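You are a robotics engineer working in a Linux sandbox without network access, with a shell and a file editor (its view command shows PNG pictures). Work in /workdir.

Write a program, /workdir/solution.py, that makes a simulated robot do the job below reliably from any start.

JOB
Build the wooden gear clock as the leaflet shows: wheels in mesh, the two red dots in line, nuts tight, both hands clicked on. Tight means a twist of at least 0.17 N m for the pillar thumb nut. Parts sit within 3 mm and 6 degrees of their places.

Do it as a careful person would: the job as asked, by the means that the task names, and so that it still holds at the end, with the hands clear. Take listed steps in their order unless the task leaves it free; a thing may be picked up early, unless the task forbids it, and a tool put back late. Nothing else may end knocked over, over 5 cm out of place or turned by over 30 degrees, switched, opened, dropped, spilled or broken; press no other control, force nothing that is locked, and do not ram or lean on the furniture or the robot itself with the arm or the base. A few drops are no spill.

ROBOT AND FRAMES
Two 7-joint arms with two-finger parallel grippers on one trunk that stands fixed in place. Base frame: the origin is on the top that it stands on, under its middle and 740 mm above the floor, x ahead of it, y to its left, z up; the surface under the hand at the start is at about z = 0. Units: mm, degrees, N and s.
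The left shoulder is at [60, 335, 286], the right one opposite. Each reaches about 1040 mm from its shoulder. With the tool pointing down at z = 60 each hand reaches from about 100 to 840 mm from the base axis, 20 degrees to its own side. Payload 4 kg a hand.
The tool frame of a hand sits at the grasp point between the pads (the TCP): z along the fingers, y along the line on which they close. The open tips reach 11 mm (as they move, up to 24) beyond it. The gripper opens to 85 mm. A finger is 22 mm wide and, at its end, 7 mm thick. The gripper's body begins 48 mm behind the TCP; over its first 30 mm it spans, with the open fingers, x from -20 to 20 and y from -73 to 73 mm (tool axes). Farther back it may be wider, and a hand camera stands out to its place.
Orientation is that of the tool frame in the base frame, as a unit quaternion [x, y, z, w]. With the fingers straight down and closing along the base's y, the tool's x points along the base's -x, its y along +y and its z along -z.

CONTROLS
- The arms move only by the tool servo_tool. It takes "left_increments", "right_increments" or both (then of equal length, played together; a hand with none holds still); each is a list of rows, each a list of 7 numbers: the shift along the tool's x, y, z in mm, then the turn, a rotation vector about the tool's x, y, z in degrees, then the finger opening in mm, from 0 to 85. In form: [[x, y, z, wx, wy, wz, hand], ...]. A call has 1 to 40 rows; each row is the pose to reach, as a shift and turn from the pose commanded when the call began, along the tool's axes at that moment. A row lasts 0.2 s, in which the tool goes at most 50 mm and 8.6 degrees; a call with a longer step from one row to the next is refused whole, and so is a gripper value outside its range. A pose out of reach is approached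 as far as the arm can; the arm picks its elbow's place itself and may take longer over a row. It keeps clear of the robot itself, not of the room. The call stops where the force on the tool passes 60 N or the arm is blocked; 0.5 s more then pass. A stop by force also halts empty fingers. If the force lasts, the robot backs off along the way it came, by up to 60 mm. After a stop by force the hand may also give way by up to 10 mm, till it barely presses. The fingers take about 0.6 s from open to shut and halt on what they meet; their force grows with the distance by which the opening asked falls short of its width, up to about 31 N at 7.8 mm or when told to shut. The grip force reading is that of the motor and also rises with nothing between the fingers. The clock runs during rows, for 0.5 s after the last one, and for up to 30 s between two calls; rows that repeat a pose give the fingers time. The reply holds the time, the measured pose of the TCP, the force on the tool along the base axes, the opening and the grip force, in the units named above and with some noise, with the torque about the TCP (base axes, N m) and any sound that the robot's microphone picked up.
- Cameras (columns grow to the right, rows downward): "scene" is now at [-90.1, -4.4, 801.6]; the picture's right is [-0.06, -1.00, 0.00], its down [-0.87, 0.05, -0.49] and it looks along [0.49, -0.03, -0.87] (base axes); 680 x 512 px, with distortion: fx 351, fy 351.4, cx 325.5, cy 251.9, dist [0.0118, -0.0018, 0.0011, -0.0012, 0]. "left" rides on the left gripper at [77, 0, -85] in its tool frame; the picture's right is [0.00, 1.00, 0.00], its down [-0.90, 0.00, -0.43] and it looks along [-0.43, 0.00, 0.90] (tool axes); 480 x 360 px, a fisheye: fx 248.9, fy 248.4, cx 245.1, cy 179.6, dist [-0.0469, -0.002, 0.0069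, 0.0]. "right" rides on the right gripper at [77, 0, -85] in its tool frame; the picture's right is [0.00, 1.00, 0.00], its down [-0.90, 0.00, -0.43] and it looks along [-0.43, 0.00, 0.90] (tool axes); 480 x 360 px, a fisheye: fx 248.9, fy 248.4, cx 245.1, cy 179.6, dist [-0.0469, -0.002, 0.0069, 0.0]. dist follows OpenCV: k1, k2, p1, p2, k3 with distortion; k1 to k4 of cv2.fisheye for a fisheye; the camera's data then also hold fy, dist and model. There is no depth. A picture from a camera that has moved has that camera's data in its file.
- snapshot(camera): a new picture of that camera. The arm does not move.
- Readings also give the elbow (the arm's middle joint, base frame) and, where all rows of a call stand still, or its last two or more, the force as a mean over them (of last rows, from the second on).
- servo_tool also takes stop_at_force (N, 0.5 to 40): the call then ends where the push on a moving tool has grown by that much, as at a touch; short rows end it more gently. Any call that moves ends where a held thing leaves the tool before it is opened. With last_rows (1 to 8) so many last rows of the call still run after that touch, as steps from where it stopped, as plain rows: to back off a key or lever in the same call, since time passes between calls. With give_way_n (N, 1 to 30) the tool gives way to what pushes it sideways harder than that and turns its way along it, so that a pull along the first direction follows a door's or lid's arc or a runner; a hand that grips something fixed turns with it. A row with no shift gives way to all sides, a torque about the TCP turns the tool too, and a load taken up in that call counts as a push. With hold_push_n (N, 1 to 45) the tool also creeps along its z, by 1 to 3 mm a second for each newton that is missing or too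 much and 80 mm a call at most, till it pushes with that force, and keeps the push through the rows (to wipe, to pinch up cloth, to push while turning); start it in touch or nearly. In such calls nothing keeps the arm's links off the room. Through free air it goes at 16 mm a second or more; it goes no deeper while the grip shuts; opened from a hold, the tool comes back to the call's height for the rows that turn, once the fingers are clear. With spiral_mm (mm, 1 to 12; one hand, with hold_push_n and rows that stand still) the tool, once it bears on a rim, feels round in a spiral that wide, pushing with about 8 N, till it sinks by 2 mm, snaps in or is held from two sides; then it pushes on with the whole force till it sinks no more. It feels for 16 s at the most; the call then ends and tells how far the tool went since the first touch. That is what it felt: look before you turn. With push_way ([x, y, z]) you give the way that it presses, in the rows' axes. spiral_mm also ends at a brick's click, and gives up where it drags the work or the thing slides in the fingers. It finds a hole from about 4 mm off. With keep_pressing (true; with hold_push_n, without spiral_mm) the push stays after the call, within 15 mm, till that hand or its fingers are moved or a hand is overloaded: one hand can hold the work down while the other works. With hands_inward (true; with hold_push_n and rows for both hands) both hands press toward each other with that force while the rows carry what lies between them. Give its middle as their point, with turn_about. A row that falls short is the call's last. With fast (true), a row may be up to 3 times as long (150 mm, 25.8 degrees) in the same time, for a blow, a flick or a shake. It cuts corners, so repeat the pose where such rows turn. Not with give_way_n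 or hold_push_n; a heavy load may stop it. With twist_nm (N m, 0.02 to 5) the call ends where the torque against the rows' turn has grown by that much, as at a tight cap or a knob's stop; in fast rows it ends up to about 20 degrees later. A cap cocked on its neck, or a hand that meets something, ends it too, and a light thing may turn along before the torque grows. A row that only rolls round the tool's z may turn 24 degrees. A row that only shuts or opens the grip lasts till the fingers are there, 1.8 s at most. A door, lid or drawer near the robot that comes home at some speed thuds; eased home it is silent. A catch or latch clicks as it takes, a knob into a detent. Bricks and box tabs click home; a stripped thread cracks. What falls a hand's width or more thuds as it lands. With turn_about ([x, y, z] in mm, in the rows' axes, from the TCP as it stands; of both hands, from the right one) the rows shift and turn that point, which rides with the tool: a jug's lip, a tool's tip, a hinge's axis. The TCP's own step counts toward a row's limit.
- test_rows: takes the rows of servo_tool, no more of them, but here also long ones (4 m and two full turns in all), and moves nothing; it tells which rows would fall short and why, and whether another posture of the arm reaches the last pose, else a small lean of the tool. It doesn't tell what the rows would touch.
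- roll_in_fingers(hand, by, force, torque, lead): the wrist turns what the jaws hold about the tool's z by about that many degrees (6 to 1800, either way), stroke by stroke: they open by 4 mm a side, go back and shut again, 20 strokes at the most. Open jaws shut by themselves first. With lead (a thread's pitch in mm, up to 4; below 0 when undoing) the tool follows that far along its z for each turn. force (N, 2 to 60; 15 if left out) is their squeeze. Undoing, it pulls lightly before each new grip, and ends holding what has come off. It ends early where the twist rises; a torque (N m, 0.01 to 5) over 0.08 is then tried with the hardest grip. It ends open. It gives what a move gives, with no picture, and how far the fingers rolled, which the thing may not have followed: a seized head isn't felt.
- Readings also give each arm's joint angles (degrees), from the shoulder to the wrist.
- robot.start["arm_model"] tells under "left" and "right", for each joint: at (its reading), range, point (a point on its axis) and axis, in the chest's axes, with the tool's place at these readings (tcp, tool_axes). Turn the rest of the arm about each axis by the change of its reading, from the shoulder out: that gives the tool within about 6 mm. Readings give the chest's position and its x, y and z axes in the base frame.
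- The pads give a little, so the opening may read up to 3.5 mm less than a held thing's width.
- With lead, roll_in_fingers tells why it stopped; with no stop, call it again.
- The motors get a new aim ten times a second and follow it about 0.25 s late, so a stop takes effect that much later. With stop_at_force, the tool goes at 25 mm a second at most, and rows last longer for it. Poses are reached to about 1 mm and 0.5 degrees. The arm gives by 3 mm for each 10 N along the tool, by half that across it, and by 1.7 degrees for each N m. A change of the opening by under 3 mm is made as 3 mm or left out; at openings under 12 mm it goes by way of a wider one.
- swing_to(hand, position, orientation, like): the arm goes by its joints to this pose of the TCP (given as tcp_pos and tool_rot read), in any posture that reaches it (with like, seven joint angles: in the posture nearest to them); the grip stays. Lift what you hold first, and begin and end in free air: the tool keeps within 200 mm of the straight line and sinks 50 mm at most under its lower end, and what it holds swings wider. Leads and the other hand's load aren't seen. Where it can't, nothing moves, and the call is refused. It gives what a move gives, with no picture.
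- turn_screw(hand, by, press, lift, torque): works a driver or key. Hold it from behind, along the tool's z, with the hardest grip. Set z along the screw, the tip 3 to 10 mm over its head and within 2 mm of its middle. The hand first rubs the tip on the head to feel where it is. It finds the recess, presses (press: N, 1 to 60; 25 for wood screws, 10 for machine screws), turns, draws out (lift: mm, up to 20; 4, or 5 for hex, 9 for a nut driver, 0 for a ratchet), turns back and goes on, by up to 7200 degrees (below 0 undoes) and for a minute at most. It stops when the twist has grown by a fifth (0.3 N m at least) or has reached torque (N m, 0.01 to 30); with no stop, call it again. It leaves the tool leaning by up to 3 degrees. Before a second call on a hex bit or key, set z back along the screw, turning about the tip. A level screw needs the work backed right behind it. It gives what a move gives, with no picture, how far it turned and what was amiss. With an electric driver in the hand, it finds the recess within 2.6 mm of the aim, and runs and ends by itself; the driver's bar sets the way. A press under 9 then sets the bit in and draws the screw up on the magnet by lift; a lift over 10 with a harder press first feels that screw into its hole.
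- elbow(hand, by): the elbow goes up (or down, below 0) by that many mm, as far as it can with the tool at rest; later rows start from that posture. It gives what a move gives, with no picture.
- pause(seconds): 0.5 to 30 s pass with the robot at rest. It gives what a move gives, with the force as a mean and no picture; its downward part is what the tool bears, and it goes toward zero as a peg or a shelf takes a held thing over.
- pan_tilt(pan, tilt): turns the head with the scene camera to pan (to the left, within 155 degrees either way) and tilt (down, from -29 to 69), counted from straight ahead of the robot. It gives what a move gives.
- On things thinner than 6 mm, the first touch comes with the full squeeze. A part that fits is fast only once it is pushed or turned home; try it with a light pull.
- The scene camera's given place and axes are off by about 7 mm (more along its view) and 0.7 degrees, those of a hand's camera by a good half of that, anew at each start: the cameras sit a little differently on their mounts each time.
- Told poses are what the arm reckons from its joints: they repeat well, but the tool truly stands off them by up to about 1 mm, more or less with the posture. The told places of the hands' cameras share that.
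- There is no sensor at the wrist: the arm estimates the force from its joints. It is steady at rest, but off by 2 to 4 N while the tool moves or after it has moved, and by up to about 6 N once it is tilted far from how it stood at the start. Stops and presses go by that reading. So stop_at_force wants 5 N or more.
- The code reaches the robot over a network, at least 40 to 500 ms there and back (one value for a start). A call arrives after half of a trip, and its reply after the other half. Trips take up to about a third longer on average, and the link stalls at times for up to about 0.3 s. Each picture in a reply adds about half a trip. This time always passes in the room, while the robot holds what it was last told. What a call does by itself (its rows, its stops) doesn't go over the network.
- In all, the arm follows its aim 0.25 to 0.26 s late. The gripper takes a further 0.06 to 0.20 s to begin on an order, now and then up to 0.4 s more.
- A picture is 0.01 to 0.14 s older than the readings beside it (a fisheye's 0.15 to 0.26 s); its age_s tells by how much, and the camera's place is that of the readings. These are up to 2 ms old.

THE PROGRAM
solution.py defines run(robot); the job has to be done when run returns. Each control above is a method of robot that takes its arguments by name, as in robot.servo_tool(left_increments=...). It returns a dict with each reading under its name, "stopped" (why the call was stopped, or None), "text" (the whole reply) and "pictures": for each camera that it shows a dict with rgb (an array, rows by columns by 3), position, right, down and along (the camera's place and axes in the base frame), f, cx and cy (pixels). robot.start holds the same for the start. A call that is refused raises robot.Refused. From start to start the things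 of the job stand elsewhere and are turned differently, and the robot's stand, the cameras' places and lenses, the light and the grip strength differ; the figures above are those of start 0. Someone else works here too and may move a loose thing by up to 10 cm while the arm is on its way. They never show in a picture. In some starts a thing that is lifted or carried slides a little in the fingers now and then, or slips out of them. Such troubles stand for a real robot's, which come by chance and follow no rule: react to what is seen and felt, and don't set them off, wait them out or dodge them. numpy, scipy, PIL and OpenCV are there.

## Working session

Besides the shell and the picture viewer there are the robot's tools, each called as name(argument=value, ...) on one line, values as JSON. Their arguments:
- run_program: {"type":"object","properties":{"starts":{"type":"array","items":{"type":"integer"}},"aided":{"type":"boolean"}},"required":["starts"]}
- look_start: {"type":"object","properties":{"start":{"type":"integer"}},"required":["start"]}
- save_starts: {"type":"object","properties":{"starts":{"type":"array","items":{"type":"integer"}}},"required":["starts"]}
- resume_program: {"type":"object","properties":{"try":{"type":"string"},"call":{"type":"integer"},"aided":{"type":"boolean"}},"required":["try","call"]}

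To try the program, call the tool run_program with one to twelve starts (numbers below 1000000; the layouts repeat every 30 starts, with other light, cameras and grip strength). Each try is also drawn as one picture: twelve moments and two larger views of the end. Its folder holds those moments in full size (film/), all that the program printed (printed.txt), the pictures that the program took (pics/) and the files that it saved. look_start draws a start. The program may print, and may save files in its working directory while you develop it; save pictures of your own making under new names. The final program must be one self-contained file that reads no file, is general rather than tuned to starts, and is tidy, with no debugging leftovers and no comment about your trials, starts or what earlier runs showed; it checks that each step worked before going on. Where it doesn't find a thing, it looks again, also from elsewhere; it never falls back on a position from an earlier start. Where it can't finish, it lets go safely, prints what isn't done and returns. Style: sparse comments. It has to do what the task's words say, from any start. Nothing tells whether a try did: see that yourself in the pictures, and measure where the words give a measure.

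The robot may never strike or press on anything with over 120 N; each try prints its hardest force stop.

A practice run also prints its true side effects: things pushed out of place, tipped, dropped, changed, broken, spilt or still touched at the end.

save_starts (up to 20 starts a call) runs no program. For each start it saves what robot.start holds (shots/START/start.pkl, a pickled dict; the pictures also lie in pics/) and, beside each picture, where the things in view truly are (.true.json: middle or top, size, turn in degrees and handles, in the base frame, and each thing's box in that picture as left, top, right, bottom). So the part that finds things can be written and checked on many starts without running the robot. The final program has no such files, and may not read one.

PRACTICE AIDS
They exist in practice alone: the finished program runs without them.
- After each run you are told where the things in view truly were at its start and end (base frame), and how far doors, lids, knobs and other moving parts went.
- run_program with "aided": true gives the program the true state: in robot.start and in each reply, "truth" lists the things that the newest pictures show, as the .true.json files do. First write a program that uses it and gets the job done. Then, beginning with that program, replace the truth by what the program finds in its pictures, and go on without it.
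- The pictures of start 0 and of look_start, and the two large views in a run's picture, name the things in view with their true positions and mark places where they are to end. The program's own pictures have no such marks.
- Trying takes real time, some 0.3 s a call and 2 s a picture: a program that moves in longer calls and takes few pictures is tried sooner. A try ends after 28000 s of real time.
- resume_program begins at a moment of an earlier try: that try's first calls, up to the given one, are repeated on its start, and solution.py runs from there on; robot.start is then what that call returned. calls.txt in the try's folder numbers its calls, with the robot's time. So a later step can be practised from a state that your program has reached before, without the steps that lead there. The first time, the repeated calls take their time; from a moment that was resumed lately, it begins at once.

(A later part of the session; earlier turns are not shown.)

View /workdir/v/a.png

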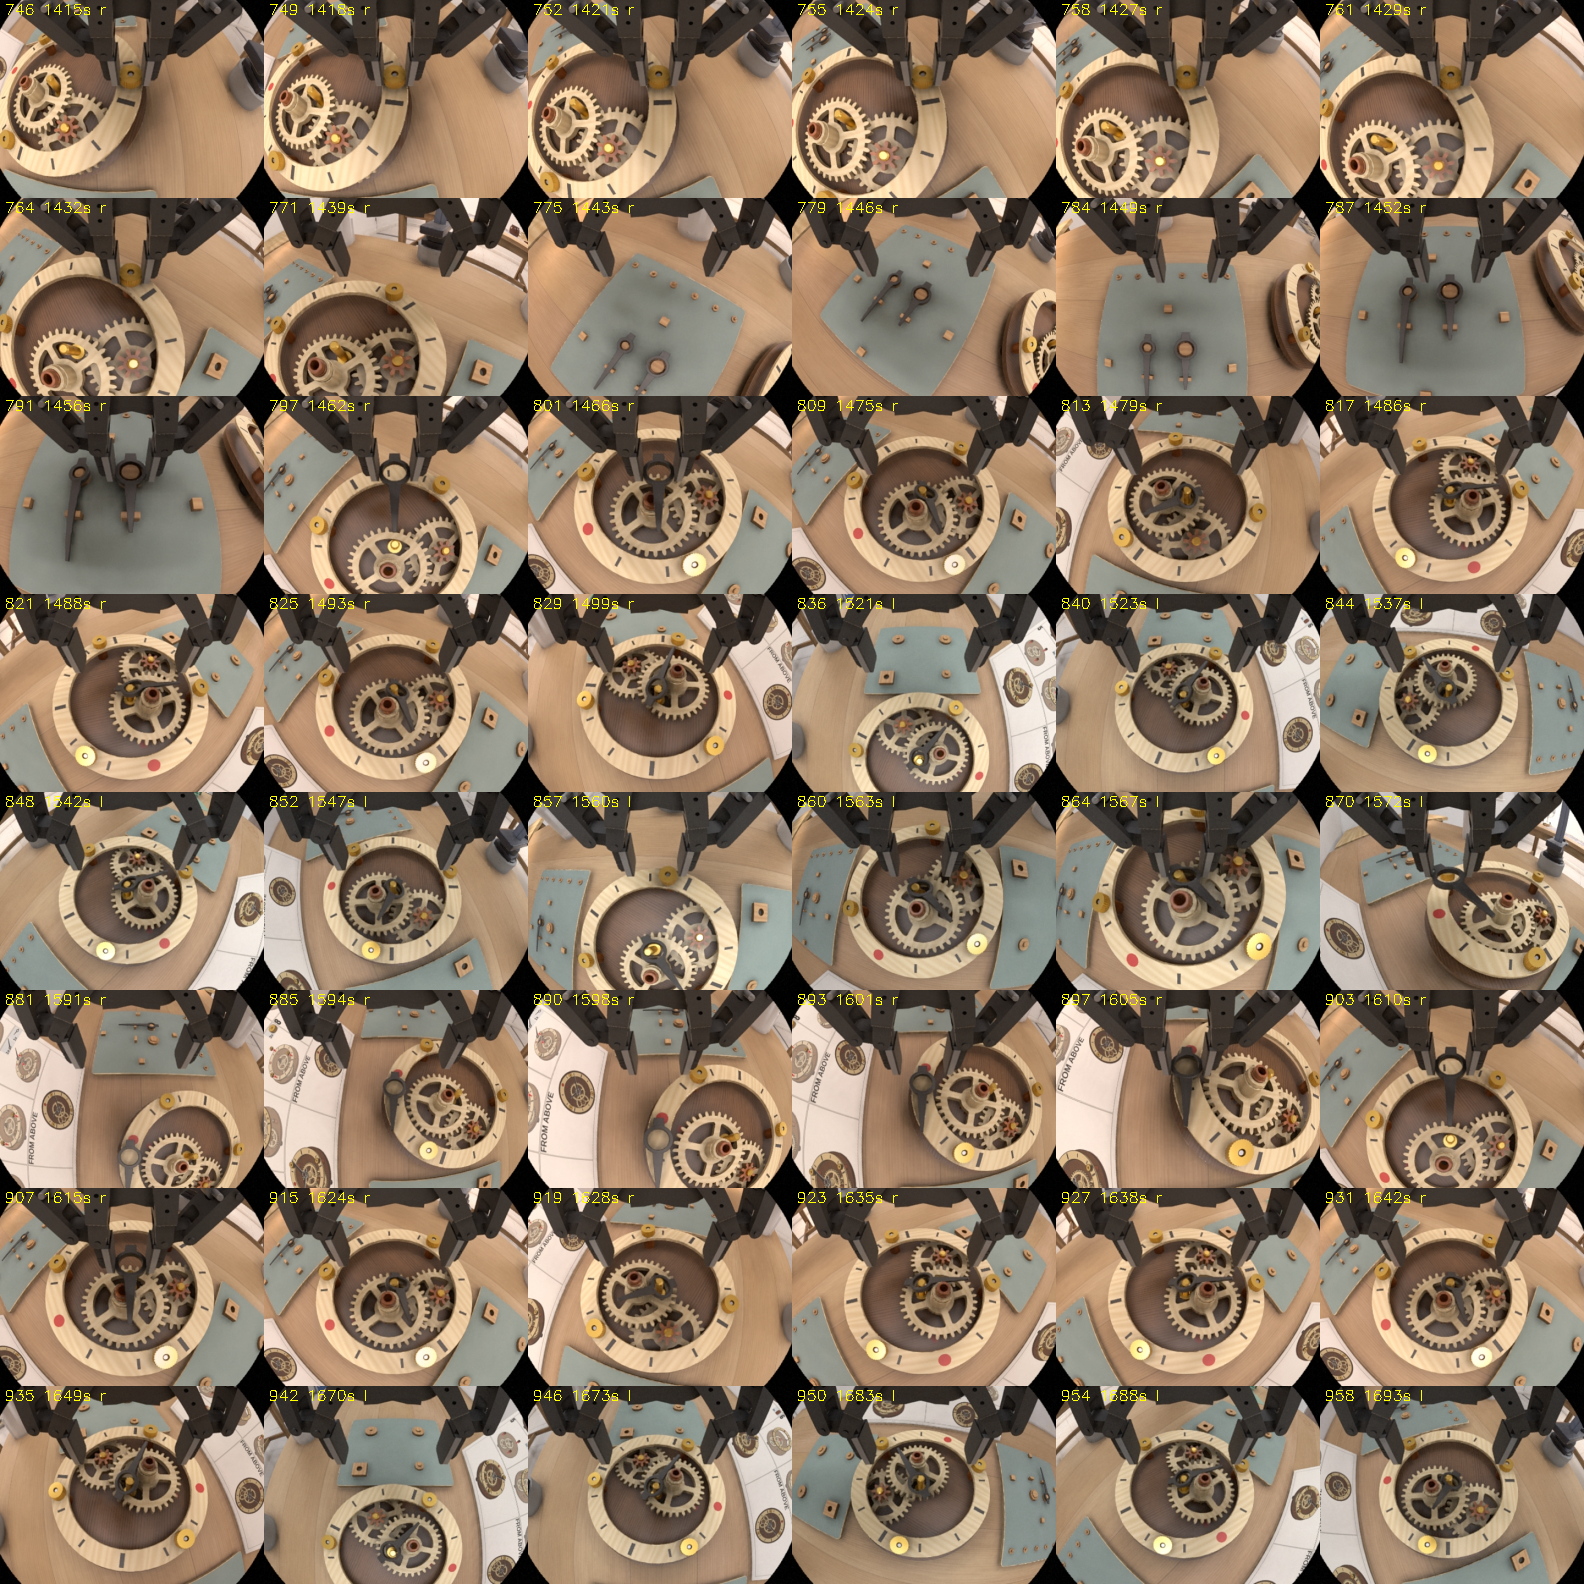

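```bash
cd /workdir; ls; ls dev; wc -l dev/*.py solution.py | tail -60
```

```text
dev
layouts.txt
pics
runs
shots
solution.py
start0
v
ba.py
bak
base.py
cs.py
dbg.py
e1.py
e10.py
e11.py
e12.py
e13.py
e14.py
e15.py
e2.py
e3.py
e4.py
e5.py
e6.py
e7.py
e8.py
e9.py
ed.py
fr.py
geo.py
grips.py
he0_left.npy
he0_right.npy
head.py
lint.py
lying.pkl
mk.py
motion.py
ms.pkl
off.py
old1
pp.py
rs.py
shapes.py
sheet.py
shown.py
sm.py
t1.py
t10.py
t11.py
t12.py
t13.py
t14.py
t15.py
t16.py
t17.py
t18.py
t19.py
t2.py
t20.py
t21.py
t22.py
t23.py
t24.py
t25.py
t26.py
t27.py
t28.py
t29.py
t3.py
t30.py
t31.py
t32.py
t33.py
t34.py
t35.py
t36.py
t37.py
t38.py
t39.py
t4.py
t40.py
t41.py
t42.py
t43.py
t44.py
t45.py
t46.py
t47.py
t5.py
t6.py
t7.py
t8.py
t9.py
task.py
task_v1.py
tl.py
v030
v031
v040
v041
v042
vision.py
x1.py
x2.py
    12 dev/rs.py
   239 dev/shapes.py
    12 dev/sheet.py
     7 dev/shown.py
    12 dev/sm.py
    15 dev/t1.py
    20 dev/t10.py
    16 dev/t11.py
    11 dev/t12.py
    16 dev/t13.py
    29 dev/t14.py
    15 dev/t15.py
    18 dev/t16.py
    13 dev/t17.py
     9 dev/t18.py
    25 dev/t19.py
    22 dev/t2.py
    11 dev/t20.py
     8 dev/t21.py
    10 dev/t22.py
    15 dev/t23.py
     7 dev/t24.py
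    13 dev/t25.py
    25 dev/t26.py
    10 dev/t27.py
    20 dev/t28.py
    12 dev/t29.py
    28 dev/t3.py
    13 dev/t30.py
     9 dev/t31.py
    10 dev/t32.py
    15 dev/t33.py
    18 dev/t34.py
    12 dev/t35.py
     6 dev/t36.py
     6 dev/t37.py
    11 dev/t38.py
     6 dev/t39.py
    15 dev/t4.py
    15 dev/t40.py
    20 dev/t41.py
    13 dev/t42.py
    18 dev/t43.py
    13 dev/t44.py
     9 dev/t45.py
     8 dev/t46.py
     6 dev/t47.py
    34 dev/t5.py
    15 dev/t6.py
    34 dev/t7.py
    16 dev/t8.py
    13 dev/t9.py
   811 dev/task.py
   525 dev/task_v1.py
    62 dev/tl.py
   410 dev/vision.py
    21 dev/x1.py
    31 dev/x2.py
  1879 solution.py
  6121 total
```

```bash
cd /workdir/dev; cat task.py
```

```text
# ---------------------------------------------------------------- the job

@dataclass(eq=False)
class Seat(Part):
    """A part where it belongs, in the frame of the plate."""
    depth: float = 0.   # how far it slides from the first touch to its seat; 0 for a mere rest
    period: float = 0.  # the turn after which it fits again; 0 if it fits anyhow
    mate: Shape = None  # the pinion that it has to mesh with


def seat_of(shape, spot, z, spin=0., **traits):
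    return Seat(shape, at_height(spot, z), turn(UP * spin), **traits)


CENTRE = np.zeros(3)
SEATS = [seat_of(CANNON, CENTRE, 33, depth=34),
         seat_of(PIN, HOLE, 23, depth=8),
         seat_of(MINUTE_WHEEL, HOLE, 33, depth=25.5, period=360 / 30, mate=CANNON),
         seat_of(HOUR_WHEEL, CENTRE, 42, depth=43, period=360 / 32, mate=PINION),
         *[seat_of(PILLAR, stud, 31, depth=38.5) for stud in STUDS],
         seat_of(RING, CENTRE, 55, depth=14.5, period=360),
         *[seat_of(NUT, stud, 66.5, depth=3.1) for stud in STUDS],
         seat_of(SHORT_HAND, CENTRE, 72, 55, depth=5, period=360),
         seat_of(LONG_HAND, CENTRE, 80, -60, depth=5, period=360)]
BAYS = (15., 255.)
THREAD = 6 * 360.  # how far a nut turns from the tip of its stud till it meets the ring
TIGHT = .25
SPARE = 10.
DRAG = 25.
ATTEMPTS = 10


@dataclass
class Plan:
    cost: float
    part: Part
    pose: Pose
    target: Seat


def overlap(a, b):
    """Whether the two finds claim the same place; one pointer may also be mistaken for the other."""
    if a.shape is b.shape:
        twins = apart(a.middle, b.middle) < 1.5 * a.shape.radius
    else:
        twins = {a.shape, b.shape} == set(POINTERS) and apart(a.pos, b.pos) < 14 and abs(wrap(a.spin - b.spin)) < 15
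    return twins or a.holds(b.middle) or b.holds(a.middle)


def on_seat(goal, picture):
    """The best fit of a part anywhere on its way down to the goal."""
    shape, pictures = goal.shape, [picture]
    part = Part(shape, goal.pos + UP * goal.depth / 2, goal.axes)
    part = replace(slide(core(part), pictures, goal.depth / 2 + 7, .5, ways=UP[None]), shape=shape)
    if shape.period:
        part = spun(part, pictures, reach=40 if shape in POINTERS else 180)
    lean = 2 * (shape.radius > 40)
    return rated(refine(part, pictures, (.3, .3, 2, lean, lean, 2)), pictures)


def carrying_height(held):
    return max(SAFE_HEIGHT, 100 + math.hypot(held.pos[0], held.pos[2]))


class Job:
    def __init__(self, robot):
        self.robot = robot
        self.hands = Hand(robot, 'left'), Hand(robot, 'right')
        self.hand = self.hands[0]
        self.plate = None
        self.levels = {}
        self.todo = list(SEATS)
        self.built = []
        self.loose = []
        self.last_seen = None
        self.origins = {}    # where each kind of part was first taken from
        self.way_back = None
        self.failed_grips = []
        self.barred = []     # the hands that have found no way to the part where it lies
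        self.misses = 0      # tries in a row at gripping it
        self.drags = []      # the headings along which it has been dragged
        self.vain_presses = 0
        self.wound = False   # whether the nut has been turned since it was put on its stud

    @property
    def clock(self):
        """The plate with all that has been put on it."""
        return replace(self.plate, shape=joined(self.built))

    @property
    def upside_down(self):
        """A pointer looks the same from both sides, but clicks on only the right way up."""
        return self.vain_presses > 1

    def goal(self, seat):
        return seat.carried(self.plate.pos, self.plate.axes)

    def others(self, part):
        near = [other for other in self.loose if apart(other.pos, part.pos) < 180 and other.score > .3]
        return [self.clock] + [other for other in near if other is not part and not overlap(other, part)]

    def is_another(self, find):
        return any(overlap(find, part) for part in self.loose if part.shape is not find.shape and part.score > .45)

    def use(self, hand):
        """Makes way for this hand, and takes heights as its arm reckons them."""
        self.hand = hand
        self.hands[hand is self.hands[0]].park()
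        if hand.side in self.levels:
            self.plate = replace(self.plate, pos=at_height(self.plate.pos, self.levels[hand.side]))

    # ------------------------------------------------------------ finding things

    def sweep(self, hand, x=300., distance=310., ys=(430, 290, 150, 10, -130)):
        self.use(hand)
        pictures = []
        for y in ys:
            with suppress(OutOfReach):
                pictures.append(hand.view(np.array([x, hand.sign * y, 20.]), distance, 0, hand.sign * 90))
        return pictures

    def find_plate(self, pictures):
        hand = self.hand
        for x in (300., 200., 400., None):
            found = standing(joined(self.built), pictures, [hand.load] if hand.held else []) if pictures else []
            log('plate?', [(p.pos, p.spin, p.score) for p in found[:2]])  #DBG
            for plate in best_first(found):
                if plate.score > SURE and marks_match(plate, nearest_views(pictures, plate.middle)) > .2:
                    self.plate = upright(PLATE, at_height(plate.pos, self.levels.get(hand.side, plate.pos[2])), plate.spin)
                    return
            pictures = self.sweep(hand, x, ys=(150, 10, -130)) if x else ()
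        raise Trouble('the back plate is not to be seen')

    def track_plate(self, picture, others=(), spot=None):
        """Fits the whole clock to the picture, and then the edges round the spot; False if it is not there."""
        pictures = [picture]
        shifted = slide(self.clock, pictures, 6, 1, others)
        clock, turned = [refine(guess, pictures, (3, 3, 0, 0, 0, 2), others, reaches=(5, 3, 2, 1.5))
                         for guess in (shifted, spun(shifted, pictures, others, reach=16))]
        clock = turned if turned.score > clock.score + .03 else clock
        log('   plate', clock.pos - self.plate.pos, wrap(clock.spin - self.plate.spin), clock.score, err(clock))  #DBG
        if clock.score < SURE:
            return False
        if spot is not None:
            near = replace(clock, shape=around(clock.shape, spot))
            near = refine(near, pictures, (.7, .7, 0, 0, 0, 0), others, reaches=(2, 1.5))
            log('   near', near.pos - clock.pos, near.score); show('seat', picture, [near], others, near.point(at_height(spot, 50)))  #DBG
            clock = near if near.score > .3 else clock
        self.plate = replace(clock, shape=PLATE)
        return True

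    def calibrate(self, hand):
        """Sweeps this side of the table and learns how the camera sits on the hand."""
        for _ in range(3):
            pictures = self.sweep(hand)
            for picture in pictures:
                hand.mount = np.zeros(6)
                if seat_camera(picture) > .65:
                    break
            self.find_plate(pictures)
            top = self.plate.point(PLATE_TOP * UP)
            views = [hand.view(top, 215, 12, bearing(top - hand.shoulder) + hand.sign * way, lean)
                     for way, lean in ((130, 0), (220, 0), (130, 10), (45, -20))]
            views += nearest_views(pictures, top, 2)
            plate = refine(self.plate, views, [5, 5, 5, .3, .3, 3], reaches=(7, 5, 3, 2, 1.5, 1.5), mount_slack=MOUNT_SLACK)
            log('calibrated', hand.side, hand.mount, plate.pos, plate.spin, plate.tilt, [match(plate, [view])[0] for view in views], err(plate))  #DBG
            if all(match(plate, [view])[0] > SURE for view in views):
                self.plate = upright(PLATE, plate.pos, plate.spin)
                self.levels[hand.side] = plate.pos[2]
                return pictures
        raise Trouble(f'the {hand.side} camera does not agree with the arm')

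    def lacking(self, shape, least=0.):
        return sum(seat.shape is shape for seat in self.todo) - sum(p.shape is shape and p.score > least for p in self.loose)

    def take_stock(self, sweeps, shapes):
        """Adds what the pictures show of these shapes to the loose parts; gives the less likely finds."""
        found = list(self.loose)
        for search in (standing, fallen):
            others = [self.clock] + [part for part in self.loose if part.score > .45]
            for shape in shapes:
                if search is standing or self.lacking(shape, .45) > 0:
                    self.robot.pause(seconds=.5)  # keeps the link from falling silent during a long search
                    finds = [part for pictures in sweeps if pictures for part in search(shape, pictures, others)]
                    found += [part for part in finds if not self.is_another(part)]
            self.loose, spare = [], []
            for part in best_first(found):
                if part.score > .25 and not any(overlap(part, other) for other in [self.clock, *self.loose]):
                    (self.loose if self.lacking(part.shape) > 0 else spare).append(part)
        for part in [p for p in self.loose + spare[:3] if p.shape in shapes]: log('   stock' if part in self.loose else '   spare', part.shape.name, part.middle, part.tilt, part.score, err(part))  #DBG
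        return spare

    def survey(self):
        for hand in self.hands:
            hand.park()
        sweeps = [self.calibrate(hand) for hand in self.hands]
        self.take_stock(sweeps, list(dict.fromkeys(seat.shape for seat in self.todo)))

    def guesses(self, shape):
        """Places where a part of this shape may be, looking further and further for it."""
        def known():
            return best_first(part for part in self.loose if part.shape is shape)

        def seen_in(pictures):
            spare = self.take_stock([pictures], [shape])
            return known() + [part for part in spare if part.shape is shape][:1]

        yield from known()
        spot = at_height(self.plate.pos if self.last_seen is None else self.last_seen, 20)
        hands = sorted(self.hands, key=lambda hand: apart(spot, hand.shoulder) - 200 * (hand is self.hand))
        self.use(hands[0])
        with suppress(OutOfReach):
            pictures = [hands[0].view(spot, 250, slant) for slant in (-5, 22)]
            yield from seen_in(pictures)
            if not shape.tint:
                self.use(hands[0])
                spot = at_height(spot, 48)
                propped = leaning(shape, pictures[:1] + hands[0].views_round(spot, 230), spot, 65, [self.clock])
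                log('   propped', propped.middle, propped.tilt, propped.score, err(propped))  #DBG
                if propped.score > .2 and not self.is_another(propped):
                    yield propped
        for x, distance, ys in ((300., 310., (430, 290, 150, 10)), (170., 230., (520, 410, 300, 190, 80, -30)),
                                (400., 230., (520, 410, 300, 190, 80, -30))):
            for hand in hands:
                yield from seen_in(self.sweep(hand, x, distance, ys))

    def inspect(self, hand, guess):
        """The best fit of the part in close pictures of where it is thought to be, and the first of them."""
        self.use(hand)
        shape, others = guess.shape, self.others(guess)
        distance, slants = (260, (4, 18)) if shape is RING else (180, (-3, 27))
        pictures = [hand.view(guess.middle, distance, slant) for slant in slants]
        fits = [level_or_leaning(guess, pictures, others)]
        if shape.tint and (fits[0].score < PLAIN or not guess.stands):
            fits.append(lying(shape, pictures, guess.middle, pictures[0].eye, others))
        if max(fit.score for fit in fits) < PLAIN:
            about = [level_or_leaning(fit, pictures, others) for fit in standing(shape, pictures, others)[:3]]
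            about += fallen(shape, pictures, others + [fit for fit in fits + about if fit.score > SURE])
            fits += [fit for fit in about if not (overlap(fit, self.clock) or self.is_another(fit))]
        part = max(fits, key=lambda fit: fit.score)
        if not shape.tint and (part.score < .46 or max(part.tilt, guess.tilt) > 12):
            views = pictures[:1] + hand.views_round(guess.middle, distance)
            propped = leaning(shape, views, guess.middle, 25, others)
            views = facing(propped, views)[:3]
            propped = settle_leaning(propped, views, others)
            fits.append(propped)  #DBG
            part = propped if propped.score > rated(part, views, others).score + .04 else part
        if guess.oriented and overlap(part, guess) and abs(part.axes[:, 2] @ guess.axes[:, 2]) > .7:
            part = replace(part if part.axes[:, 2] @ guess.axes[:, 2] > 0 else part.upended(), oriented=True)
        log('inspected', hand.side, part.shape.name, part.pos, part.tilt, part.spin, part.score, [f.score for f in fits], err(part))  #DBG
        for picture in pictures: show('inspect', picture, [part], others, prior=guess)  #DBG
        return part, pictures[0]

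    def find(self, seat):
        """A close look at a part for this seat, with the hand that is best placed to take it."""
        for guess in self.guesses(seat.shape):
            for _ in range(3):
                hand = min(self.hands, key=lambda hand: self.effort(hand, guess, seat))
                self.loose = [other for other in self.loose if not (other.shape is seat.shape and overlap(other, guess))]
                try:
                    part, picture = self.inspect(hand, guess)
                except OutOfReach:
                    break
                if max(part.score, guess.score) > SURE:
                    self.last_seen = (part if part.score > SURE else guess).middle
                if part.score < .3:
                    break
                if apart(part.middle, guess.middle) < 25 and part.stands == guess.stands:
                    if part.score < SURE:
                        break
                    return part, picture
                guess = part
        raise Missing('it is not to be seen')

    # ------------------------------------------------------------ planning

    def room(self, pose, parts):
        return clearance(pose, pose.width + SPARE, parts, self.plate.pos[0] + 170)

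    def rests(self, shape):
        """Flat places between the studs where a part can be set down and gripped anew."""
        if shape is RING:
            return []
        radius, z = (92.5, RING_TOP) if any(part.shape is RING for part in self.built) else (80, PLATE_TOP)
        period = 360 if shape.period == 360 else 0
        return [seat_of(shape, heading(bay) * radius, z, bay + side, period=period)
                for bay in BAYS for side in ((90, -90) if period else (0,))]

    def turnings(self, shape):
        """Rests for a part on its side, turned so that it can be stood up from there."""
        rests, options = self.rests(shape), []
        for rest, angle in product(rests, range(0, 360, 30)):
            laid = Seat(shape, rest.pos, turn(UP * angle) @ turn([0, shape.lying_tilt, 0]), oriented=True, period=360)
< truncated lines 294-506 >
...    return pose
            picture, plate = hand.look(), self.plate
            self.check_grip(picture)
            if self.track_plate(picture, [hand.load]) and apart(plate.pos, self.plate.pos) < 3:
                self.plate = self.plate if seat.shape is RING else plate
                return pose_for(hand.held, self.goal(seat), pose.yaw, seat.period)
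        raise Trouble('its seat cannot be made out')

    def insert(self, seat):
        """Lowers the held part onto its seat, and stirs it home where it catches."""
        def rise():
            log('   rise', hand.load.pos - goal.pos, hand.force, bool(hand.stopped))  #DBG
            return hand.load.pos[2] - goal.pos[2]

        hand, pose = self.hand, self.carry(seat)
        goal, self.wound = self.goal(seat), False
        hand.line(pose.pos + UP * (seat.depth + 3), pose.axes, step=5)
        hand.line(pose.pos - UP * 2.5, step=1.3, stop_at_force=6)
        first = rise()
        for radius in (1.2, 1.9, 2.6, 3.3):
            if (height := rise()) < max(min(2.5, seat.depth - 1.9), first - seat.depth + 1.1):
                return
            hand.stir(pose, 1.2 if height < seat.depth - 4 else radius, goal.pos, seat.period / 2 if seat.mate else 0)
        # A nut that seems a little high may have caught on its thread, and pulling it off would lift the clock.
        if rise() > (4.5 if seat.shape is NUT else seat.depth - 1.5) and not self.clicked:
            raise Trouble('it does not go onto its seat')

    def set_down(self, rest):
        hand, pose = self.hand, self.carry(rest)
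        hand.line(pose.pos - 8 * UP, step=1.2, stop_at_force=5)
        log('set down', hand.load.pos - self.goal(rest).pos, hand.force, bool(hand.stopped), pose.yaw, pose.pitch)  #DBG
        goal = self.goal(rest)
        self.loose.append(Part(goal.shape, goal.pos, goal.axes, 1., hand.held.oriented))
        self.last_seen = goal.middle
        self.let_go()

    def topple(self, toppling):
        """Stands the pointer on its tip and lets it tip over onto its other face."""
        hand = self.hand
        height = carrying_height(hand.held) + toppling.shape.edges[:, 0].max()
        pose = self.way_to(toppling, height)
        hand.travel(pose.pos + 14 * UP, pose.yaw, pose.pitch, height)
        hand.line(pose.pos - 8 * UP, step=1.2, stop_at_force=5)
        log('toppling', hand.pos - pose.pos, hand.force, bool(hand.stopped), pose.yaw, pose.pitch)  #DBG
        self.vain_presses, self.last_seen = 0, self.goal(toppling).pos
        self.let_go()

    def let_go(self):
        """Opens the fingers a little and draws them up."""
        hand = self.hand
        if hand.opening < hand.gap + 3:
            hand.set_gap(min(85., hand.gap + SPARE))
        if hand.pos[2] < SAFE_HEIGHT + 8:
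            hand.line(at_height(hand.aim[0], SAFE_HEIGHT + 12), step=12)

    def put_away(self):
        """Empties the hand: onto a rest, or else back where the part was taken from."""
        hand, pose, rests = self.hand, self.way_back, []
        if hand.held:
            taken = hand.held.carried(pose.pos, pose.axes)
            rests = self.rests(taken.shape) + ([] if taken.stands else self.turnings(taken.shape))
        for rest in rests:
            with suppress(Trouble):
                if hand.held and any(self.placings(hand, hand.held, rest)):
                    return self.set_down(rest)
        with suppress(Trouble):
            if hand.held:
                hand.travel(pose.pos + 20 * UP, pose.yaw, pose.pitch, carrying_height(hand.held), pose.roll)
                hand.line(pose.pos - 6 * UP, step=1.5, stop_at_force=6)
                self.loose.append(replace(hand.load, score=1.))
        self.last_seen = hand.pos
        self.let_go()

    def bring(self, seat):
        """Puts a part onto the seat, by way of a rest where it has to be gripped anew."""
        for _ in range(6):
            part, picture = self.find(seat)
            if self.misses > 1 and (part.shape.tint or part.tilt < 20):
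                self.drag(part, picture)
                continue
            try:
                target = self.take(part, seat, picture)
                if target is seat:
                    self.forget_sounds()
                    self.insert(seat)
                    self.last_seen = self.goal(seat).pos
                    return self.let_go()
                if self.upside_down and not target.stands:
                    self.topple(target)
                else:
                    self.set_down(target)
            except Trouble as trouble:  #DBG
                log('   oops', trouble)  #DBG
                self.put_away()  #DBG
                raise  #DBG
            except Trouble:
                self.put_away()
                raise
        raise Trouble('no grip on it suits its seat')

    # ------------------------------------------------------------ checking and fastening

    def seated(self, seat):
        """The part as it sits on its seat, or None; in doubt it is looked at from other sides."""
        hand, shape, fits = self.hand, seat.shape, []
        angle = dict(distance=240, slant=12) if shape is RING else dict(distance=150, slant=30, lean=20 * (shape is NUT))
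        for swing in (0, 70, -140):
            picture = hand.view(self.goal(seat).middle, yaw=hand.yaw + swing, **angle)
            if not self.track_plate(picture, [self.goal(seat)]):
                self.find_plate([picture])
                continue
            part = on_seat(self.goal(seat), picture)
            if shape is NUT and not self.wound and self.thread_left(part) < 2.5:
                # A nut that has slid down its stud unturned, or never tightens there, is upside down.
                part = replace(part.upended(), oriented=True)
            fits.append(part)
            log('seated?', part.pos - self.goal(seat).pos, part.tilt, wrap(part.spin - self.goal(seat).spin), part.score, err(part)); show('seated', picture, [part])  #DBG
            if part.score > SURE and self.is_home(part, seat):
                return part
        fits = sorted((fit for fit in fits if fit.score > .25), key=lambda fit: fit.pos[2])
        return fits[len(fits) // 2] if fits else None

    def thread_left(self, nut):
        return nut.pos[2] - self.plate.pos[2] - RING_TOP

    def is_home(self, part, seat):
        goal = self.goal(seat)
        turned = seat.period == 360 and abs(wrap(part.spin - goal.spin)) > 6
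        return part.pos[2] < goal.pos[2] + 3 and part.tilt < 3 and not turned

    def set_mesh(self, seat):
        """Chooses the wheel's turn so that its teeth drop between those of the pinion."""
        below = next(part for part in self.built if part.shape.drums is seat.mate.drums)
        for _ in range(3):
            pictures = [self.hand.view(self.goal(below).middle, 160, 8)]
            if self.track_plate(pictures[0]):
                break
            self.find_plate(pictures)
        pinion = refine(slide(core(self.goal(below)), pictures, 2, 1), pictures, (2, 2, 0, 0, 0, 0))
        pinion = refine(spun(replace(pinion, shape=seat.mate), pictures), pictures, (.3, .3, 0, 0, 0, 3))
        log('mate', pinion.spin, pinion.score); show('mate', pictures[0], [pinion])  #DBG
        toward = bearing(seat.pos - below.pos)
        phase = (toward + self.plate.spin - pinion.spin) / seat.mate.period
        seat.axes = turn(UP * (toward + 180 - (.5 - phase) * seat.period))

    def reach_down(self, pos, gap):
        """Brings an upright hand to where its camera looks down on `pos`."""
        for hand in sorted(self.hands, key=lambda hand: hand is not self.hand):
            for way in (180, 150, 210, 120, 240):
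                yaw = bearing(pos - hand.shoulder) + hand.sign * way
                peek = peek_place(Pose(pos, tool_axes(yaw), yaw), SAFE_HEIGHT + 10)
                if hand.reaches(pos, yaw, 0) and hand.reaches(peek, yaw, 0):
                    self.use(hand)
                    if hand.can_travel(peek, yaw, 0, SAFE_HEIGHT) and hand.can_travel(pos, yaw, 0, SAFE_HEIGHT):
                        return hand.travel(peek, yaw, 0, SAFE_HEIGHT, gap=gap)
        raise OutOfReach('neither hand can get over it')

    def screw_down(self, seat, nut):
        """Runs the nut down till just short of the ring, and goes on in slow strokes till it is tight."""
        width = NUT.grip[0]
        to_go = 360 * (self.thread_left(nut) - 2) if self.wound else THREAD - 45
        self.reach_down(at_height(nut.pos, RING_TOP + 4.5 + tip_reach(width)), width + SPARE)
        hand = self.hand
        pictures = [hand.look()]
        nut = rated(refine(slide(nut, pictures, 4, 1), pictures, (2, 2, 0, 0, 0, 0)), pictures)
        log('nut', nut.pos, nut.score, err(nut)); show('nut', pictures[0], [nut])  #DBG
        if nut.score < .25:
            raise Trouble('it is no longer where it was')
        pos, tight = at_height(nut.pos, self.plate.pos[2] + RING_TOP + 4.5 + tip_reach(width)), False
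        hand.line(at_height(pos, SAFE_HEIGHT))
        for _ in range(10):
            hand.line(pos, tool_axes(hand.yaw), step=4, gap=width + SPARE, stop_at_force=8)
            if hand.pos[2] > pos[2] + 4:
                break
            self.wound = True
            if to_go > 10:
                reply = self.robot.roll_in_fingers(hand=hand.side, by=min(540., to_go), force=15, torque=TIGHT, lead=1.)
                hand.take_over(reply)
                to_go -= reply['fingers rolled']
                log('rolled', reply['fingers rolled'], hand.pos - pos, hand.gap, hand.stopped, nut_truth(self.robot, hand))  #DBG
                if not hand.stopped:
                    continue
            if tight := self.tighten(pos, nut):
                break
        else:
            self.wound = False
        self.let_go()
        nut = self.seated(seat)
        if not (tight and nut and self.thread_left(nut) < 3):
            raise Trouble('it has not screwed down tight')

    def tighten(self, pos, nut):
        """One slow stroke with the hardest grip; the nut is tight once its corners pry the jaws or the clock turns along."""
        hand, swings = self.hand, np.arange(-16., 4)
        yaws = bearing(pos - hand.shoulder) + hand.sign * 180 + np.arange(75., -76, -3)
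        hand.travel(pos, yaws[0], 0, 0, gap=NUT.grip[0] + SPARE)
        if not self.track_plate(hand.look(), [nut]):
            self.let_go()
            raise Trouble('the clock is no longer where it was')
        hand.set_gap(0)
        narrowest, clock, tight = hand.gap, self.clock, False
        for step in yaws[:48].reshape(-1, 3):
            before = hand.gap
            hand.play([(pos, tool_axes(yaw)) for yaw in step])
            # A sudden jump of the jaws is a loose nut skipping round, not a tight one prying them.
            narrowest, pictures = hand.gap if hand.gap > before + 1.4 else min(narrowest, hand.gap), [hand.look()]
            swing = max(swings, key=lambda angle: match(clock.swung(pos, angle), pictures, blur=1., others=[nut])[0])
            log('   wrench', step[-1] - yaws[0], hand.gap, swing, DBG['tq'].get(hand.side), nut_truth(None, hand))  #DBG
            if tight := hand.gap > narrowest + .9 or swing < -4:
                self.plate = self.plate.swung(pos, swing)
                break
        hand.set_gap(NUT.grip[0] + SPARE)
        return tight

    @property
    def clicked(self):
        return any(hand.clicked for hand in self.hands)

    def forget_sounds(self):
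        for hand in self.hands:
            hand.sounds.clear()

    def click_on(self, seat, part):
        """Presses on the hub with the finger tips, harder and harder, until it snaps."""
        gap = 2 * seat.shape.rims[1][0] + 2.5
        top = part.pos[2] + seat.shape.height + tip_reach(gap)
        self.reach_down(at_height(part.pos, top), gap)
        hand = self.hand
        if not self.track_plate(hand.look(), [part]):
            raise Trouble('the clock is no longer where it was')
        pos = at_height(self.goal(seat).pos, top)
        hand.line(pos + 14 * UP)
        hand.line(pos + 3 * UP, step=3, stop_at_force=8)
        for force in (14, 24, 38):
            hand.shift(-UP * (6 + .35 * force), step=1, stop_at_force=force)
            log('pressed', force, hand.pos - pos, hand.force, bool(hand.stopped), hand.sounds)  #DBG
            hand.line(at_height(hand.aim[0], top + 2))
            if self.clicked:
                break
        self.let_go()
        if not self.clicked:
            self.vain_presses += 1
            raise Trouble('it has not clicked on')

    # ------------------------------------------------------------ the steps

    def attempt(self, seat):
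        part = None if self.last_seen is None else self.seated(seat)
        if self.upside_down or not (part and self.is_home(part, seat)):
            self.loose += [replace(part, score=1.)] if part else []
            if seat.mate:
                self.set_mesh(seat)
            self.bring(seat)
            part = self.seated(seat)
        if not part:
            raise Trouble('it has not stayed on its seat')
        if not self.is_home(part, seat):
            raise Trouble('it has not gone home')
        if seat.shape is NUT:
            self.screw_down(seat, part)
        elif seat.shape in POINTERS and not self.clicked:
            self.click_on(seat, part)
        z = RING_TOP if seat.shape is NUT else seat.pos[2] - (seat.shape in POINTERS)
        self.built.append(upright(seat.shape, at_height(seat.pos, z), part.spin - self.plate.spin))

    def fit(self, seat):
        self.failed_grips, self.barred, self.drags = [], [], []
        self.misses, self.vain_presses, self.last_seen = 0, 0, None
        self.forget_sounds()
        checkpoint(self)  #DBG
        patience = ATTEMPTS
        patience = MAX_TRIES  #DBG
        while True:
            try:
                return self.attempt(seat)
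            except Trouble as trouble:
                log('TROUBLE', seat.shape.name, trouble)  #DBG
                patience -= 3 if isinstance(trouble, Missing) else 1
                if patience <= 0:
                    raise Trouble(f'{seat.shape.name}: {trouble}') from None

    def build(self):
        while self.todo:
            self.fit(self.todo[0])
            log('DONE', self.todo[0].shape.name)  #DBG
            self.todo.pop(0)


def run(robot):
    robot = Spy(robot)  #DBG
    job = Job(robot)
    try:
        if not restore(job):  #DBG
            job.survey()
        job.build()
    except (Trouble, robot.Refused) as trouble:
        print(f'Stopped. {trouble}.')
    for move_clear in (job.put_away, *[hand.park for hand in job.hands]):
        try:
            move_clear()
        except (Trouble, robot.Refused) as trouble:
            print(f'Could not move clear: {trouble}.')
    if job.todo:
        print('Not fitted:', ', '.join(seat.shape.name for seat in job.todo) + '.')
    else:
        print('The clock is built.')
```

```bash
cd /workdir/dev; sed -n 290,510p task.py
```

```text
        """Rests for a part on its side, turned so that it can be stood up from there."""
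        rests, options = self.rests(shape), []
        for rest, angle in product(rests, range(0, 360, 30)):
            laid = Seat(shape, rest.pos, turn(UP * angle) @ turn([0, shape.lying_tilt, 0]), oriented=True, period=360)
            laid = laid.moved(rest.pos - at_height(laid.middle, laid.bottom))
            costs = [plan.cost for hand in self.hands for plan in self.grips(hand, self.goal(laid), rests)]
            options += [(min(costs), laid)] if costs else []
        return [laid for _, laid in sorted(options, key=lambda option: option[0])]

    def topplings(self, shape):
        """Poses of a pointer on its tip, turned past upright, on the board that the wheels have left."""
        length = shape.edges[:, 0].max()
        spot = at_height(np.mean([self.origins[wheel] for wheel in (MINUTE_WHEEL, HOUR_WHEEL)], axis=0), BOARD_TOP)
        poses = []
        for way in range(0, 360, 30):
            axes = turn(UP * way) @ turn([0, 112, 0])
            poses.append(Seat(shape, spot - heading(way) * length / 2 - axes @ [length, 0, 3], axes, period=360))
        return [pose.within(self.plate.pos, self.plate.axes) for pose in poses]

    def placings(self, hand, held, seat):
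        """Tool poses that seat the held part, those that need little turning first."""
        goal = self.goal(seat)
        others = self.others(goal)
        for swing in [0] if seat.period == 360 else sorted(range(-180, 180, 15), key=abs):
            pose = pose_for(held, goal, hand.yaw + swing, seat.period)
            if pose.pitch > (25 if seat.depth else 62) or pose.pitch < (-25 if seat.depth else -68):
                return
            pose.yaw = hand.turned_for(pose.pos, pose.yaw)
            places = pose.pos, peek_place(pose, carrying_height(held))
            if all(hand.reaches(place, pose.yaw + play, pose.pitch) for place in places for play in (-8, 8)):
                lift, width = 0 if seat.depth else 4.5, seat.shape.grip[0] if seat.stands else 2 * seat.shape.radius
                if self.room(replace(pose, pos=pose.pos + UP * lift, width=width), others) > max(2., lift):
                    yield pose

    def grips(self, hand, part, targets, picture=None):
        """The best plan, or with a picture the best few, by which this hand takes the part to one of the targets."""
        others, plans = self.others(part), []
        laying = not targets[0].stands
        ways = [(cost, twin, pose) for twin in either_way_up(part) for cost, pose in grips_on(twin, laying)]
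        if part.shape is PIN and laying:
            ways += [(cost, part, pose) for cost, pose in flange_grips(part)]
        if part.shape in POINTERS and not (laying or targets[0].depth):
            ways += [(cost, part, pose) for cost, pose in arm_grips(part)]
            ways += [(cost + 20 * lift, part, replace(pose, pos=pose.pos + lift * UP))
                     for cost, _, pose in ways for lift in (1.5, 3.5, 5.5)]
        for cost, twin, pose in sorted(ways, key=lambda way: way[0]):
            if len(plans) >= (40 if picture else 1):
                break
            pose.yaw = hand.turned_for(pose.pos, pose.yaw)
            if not all(hand.reaches(pose.pos + UP * lift, pose.yaw, pose.pitch, pose.roll) for lift in (0, 50)):
                continue
            room, held = self.room(pose, others), in_grip(twin, pose.pos, pose.axes)
            target = room > 1 and next((target for target in targets if any(self.placings(hand, held, target))), None)
            if not target:
                continue
            cost += abs(pose.yaw - hand.yaw) / 25 + 3 * max(0., 5 - room) + .4 * max(0., pose.pitch)
            cost += sum(40 for side, yaw in self.failed_grips if side == hand.side and abs(wrap(yaw - pose.yaw, 180)) < 25)
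            if picture:
                cost += 40 * clutter(twin, finger_tips(pose, pose.width + SPARE), picture)
                cost += 8 * (not hand.reaches(peek_place(pose, SAFE_HEIGHT), pose.yaw, pose.pitch, pose.roll))
            plans.append(Plan(cost, twin, pose, target))
        return sorted(plans, key=lambda plan: plan.cost)

    def plans(self, hand, part, seat, picture=None):
        """Ways to the seat or to a rest, best first; a part on its side may first have to be turned on a rest."""
        def stages():
            if self.upside_down:
                yield self.topplings(part.shape)
                yield self.rests(part.shape)
            elif not part.stands:
                yield self.rests(part.shape)
                yield self.turnings(part.shape)
            else:
                yield from ([seat], self.rests(part.shape))[::1 if part.tilt < 20 else -1]

        for rank, targets in enumerate(stages()):
            for plan in self.grips(hand, part, targets, picture) if targets else ():
                yield replace(plan, cost=plan.cost + 120 * rank)

    def effort(self, hand, part, seat):
        cost = next((plan.cost for plan in self.plans(hand, part, seat)), 900)
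        cost += 30 * sum(side == hand.side for side, _ in self.failed_grips) + 1000 * self.barred.count(hand)
        cost += 300 * any(apart(part.pos, other.shoulder) < 100 for other in self.hands if other is not hand)
        return cost + apart(part.pos, hand.shoulder) / 12

    # ------------------------------------------------------------ taking and setting down

    def take(self, part, seat, picture):
        """Grips and lifts the part; gives the seat or rest that it is to go to."""
        hand = self.hand
        self.misses += 1
        for plan in self.plans(hand, part, seat, picture):
            pose = plan.pose
            way = pose.yaw, pose.pitch, SAFE_HEIGHT, pose.roll
            if hand.can_travel(pose.pos, *way):
                break
        else:
            self.loose.append(part)
            self.barred.append(hand)
            raise Trouble(f'the {hand.side} hand cannot get at it')
        log('grip', hand.side, plan.cost, pose.pos, pose.yaw, pose.pitch, pose.roll, pose.width, 'to seat' if plan.target is seat else 'to rest T%.0f' % plan.target.tilt)  #DBG
        part, width, others, pictures = plan.part, pose.width, self.others(part), []
        peek, hover = peek_place(pose, SAFE_HEIGHT), pose.backed_off(35)
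        can_peek = hand.reaches(peek, pose.yaw, pose.pitch, pose.roll) and hand.can_travel(peek, *way)
        for place in (peek, hover) if can_peek else (hover,):
            hand.travel(place, *way, gap=width + SPARE)
            pictures.append(hand.look())
        seen = slide(part, pictures, 2, 1, others, np.eye(3)[:2 + can_peek])
        seen = rated(refine(seen, pictures, (2, 2, 2 if can_peek else .3, 0, 0, 1), others), pictures, others)
        log('hover', seen.pos - part.pos, seen.score, err(seen)); [show('hover', p, [seen], others, prior=part) for p in pictures]  #DBG
        if rated(seen, pictures[-1:], others).score < .28:
            raise Trouble('it is no longer where it was')
        pose.pos = pose.pos + seen.pos - part.pos
        hand.line(pose.pos, pose.axes, step=4, stop_at_force=8)
        self.failed_grips.append((hand.side, pose.yaw))
        if hand.stopped and hand.pos[2] > pose.pos[2] + 4:
            raise Trouble('the fingers came down on something')
        hand.set_gap(max(0., width - 9))
        log('closed', hand.gap, hand.pos - pose.pos, hand.force, 'J', np.round(hand.joints).astype(int).tolist())  #DBG
        if abs(hand.gap - width) > 3.5:
            raise Trouble('the fingers did not close on it')
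        self.failed_grips.pop()
        self.misses, self.barred = 0, []
        self.origins.setdefault(part.shape, part.pos)
        hand.held, hand.held_gap, self.way_back = in_grip(seen, hand.pos, hand.axes), hand.gap, pose
        self.check_grip(hand.look(), fresh=True)
        hand.shift(UP * 25, step=5)
        return plan.target

    def crowding(self, part, way, picture):
        """How hemmed in the part would still be after it has been dragged along this heading."""
        others, shape, shift = self.others(part), part.shape, heading(way) * DRAG
        grips = sorted(grips_on(part.moved(shift)), key=lambda grip: grip[0])[:12]
        room = max((self.room(pose, others) for _, pose in grips), default=8.)
        ground = part.middle + 1.5 * shift + lattice(max(shape.radius, shape.height / 2) + 5, 3)
        spine = part.point(np.outer([.1, .5, .9], UP * shape.height)) + 6 * UP
        blocked = any(other.distance(spine + share * shift).min() < 6 for other in others for share in (.4, 1))
        return (80 * clutter(part, ground, picture) + 3 * max(0., 8 - room) + 50 * blocked + 10 * self.drags.count(way)
                - 6 * abs(heading(way) @ part.axes[:, 2]))

    def drag(self, part, picture):
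        """Draws a part that cannot be gripped toward open space, pressing on it with the shut finger tips."""
        others, shape = self.others(part), part.shape
        top = part.point([shape.rims[0][0] - 3, 0, shape.rims[0][1]]) if part.stands else part.middle + UP * (shape.radius - 4)
        start = top + UP * tip_reach(0)
        ways = sorted(range(0, 360, 30), key=lambda way: self.crowding(part, way, picture))[:4]
        log('   ways', [(way, round(self.crowding(part, way, picture))) for way in ways])  #DBG
        self.misses, self.failed_grips = 0, []
        for way, hand, swing in product(ways, sorted(self.hands, key=lambda hand: hand is not self.hand), range(0, 360, 45)):
            end, yaw = start + heading(way) * DRAG, hand.turned_for(start, way + swing)
            if all(hand.reaches(p, yaw, 0) and clearance(Pose(p, tool_axes(yaw), yaw), 0, others, np.inf) > 1 for p in (start, end)):
                self.use(hand)
                if hand.can_travel(start, yaw, 0, SAFE_HEIGHT):
                    log('drag', hand.side, way, yaw, start)  #DBG
                    self.drags.append(way)
                    hand.travel(start + 15 * UP, yaw, 0, SAFE_HEIGHT, gap=0.)
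                    hand.shift(-UP * (15 + shape.radius), step=1.5, stop_at_force=5)
                    hand.line(at_height(end, hand.aim[0][2]), step=2.5, hold_push_n=5)
                    log('dragged', hand.pos - end, hand.force, hand.stopped)  #DBG
                    self.let_go()
                    part, self.barred = part.moved(.7 * (end - start)), []
                    break
        self.loose.append(part)

    def check_grip(self, picture, fresh=False):
        """Follows how the part has rolled between the closing pads, and makes sure that it has not slid since."""
        hand, pictures = self.hand, [picture]
        part, wide = hand.load, hand.held.shape.radius > 40
        if not wide:
            offsets = np.arange(-12, 12.1, .5)
            scores = np.max([match(core(part), pictures, np.outer(offsets, hand.axes[:, 0]) + side * hand.axes[:, 1], .6)
                             for side in (-.7, 0, .7)], axis=0)
            near = np.where(abs(offsets) <= (4.5 if fresh else 1.5), scores, 0)
            log('   offset', offsets[scores.argmax()], scores.max(), near.max(), scores[24])  #DBG
            if scores.max() > max(.28, 1.4 * near.max()):
                show('held', picture, [part], prior=part); log('   slid', err(part))  #DBG
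                raise Trouble('it has slid in the fingers')
            if fresh and part.shape.tint and near.max() > max(SURE, 1.15 * scores[offsets == 0][0]):
                part = part.moved(offsets[near.argmax()] * hand.axes[:, 0])
        if part.shape.period and part.shape is not RING:
            part = spun(part, pictures, reach=24)
        fit = refine(part, pictures, (wide / 2, wide / 2, 0, wide, wide, 3), frame=hand.axes, reaches=(4, 3, 2, 1.5))
        log('in hand', hand.held.pos, (fit.pos - hand.load.pos) @ hand.axes, turn_vector(fit.axes @ hand.load.axes.T) @ hand.axes, fit.score, err(fit)); show('held', picture, [fit], prior=part)  #DBG
        if wide and fit.score < SURE:
            raise Trouble('it has slid in the fingers')
        hand.held = fit.within(hand.pos, hand.axes) if part.shape.period else part.within(hand.pos, hand.axes)

    def way_to(self, seat, height):
        """A tool pose that seats the held part, and to which the arm can travel at this height."""
        hand = self.hand
        for pose in self.placings(hand, hand.held, seat):
            if all(hand.can_travel(p, pose.yaw, pose.pitch, height) for p in (peek_place(pose, height), pose.pos)):
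                return pose
        self.failed_grips.append((hand.side, self.way_back.yaw))
        raise OutOfReach('it cannot be seated as it lies in the fingers')

    def carry(self, seat):
        """Brings the held part just over its seat or rest, with a look at the plate on the way; gives the pose there."""
        hand = self.hand
        for _ in range(3):
            height = carrying_height(hand.held)
            pose = self.way_to(seat, height)
            hand.travel(peek_place(pose, height), pose.yaw, pose.pitch, height)
            picture = hand.look()
            if seat.depth:
                self.check_grip(picture)
            if not self.track_plate(picture, [hand.load], seat.pos if seat.depth and seat.shape is not RING else None):
                self.find_plate([picture])
                continue
            pose = pose_for(hand.held, self.goal(seat), pose.yaw, seat.period)
            if not hand.reaches(pose.pos, pose.yaw, pose.pitch):
                continue
            over = pose.pos + UP * (seat.depth + 4 if seat.depth else 14)
            hand.line(at_height(over, max(over[2], height)), pose.axes)
            hand.line(over, pose.axes, step=10)
            if not seat.depth:
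                return pose
            picture, plate = hand.look(), self.plate
            self.check_grip(picture)
            if self.track_plate(picture, [hand.load]) and apart(plate.pos, self.plate.pos) < 3:
                self.plate = self.plate if seat.shape is RING else plate
```

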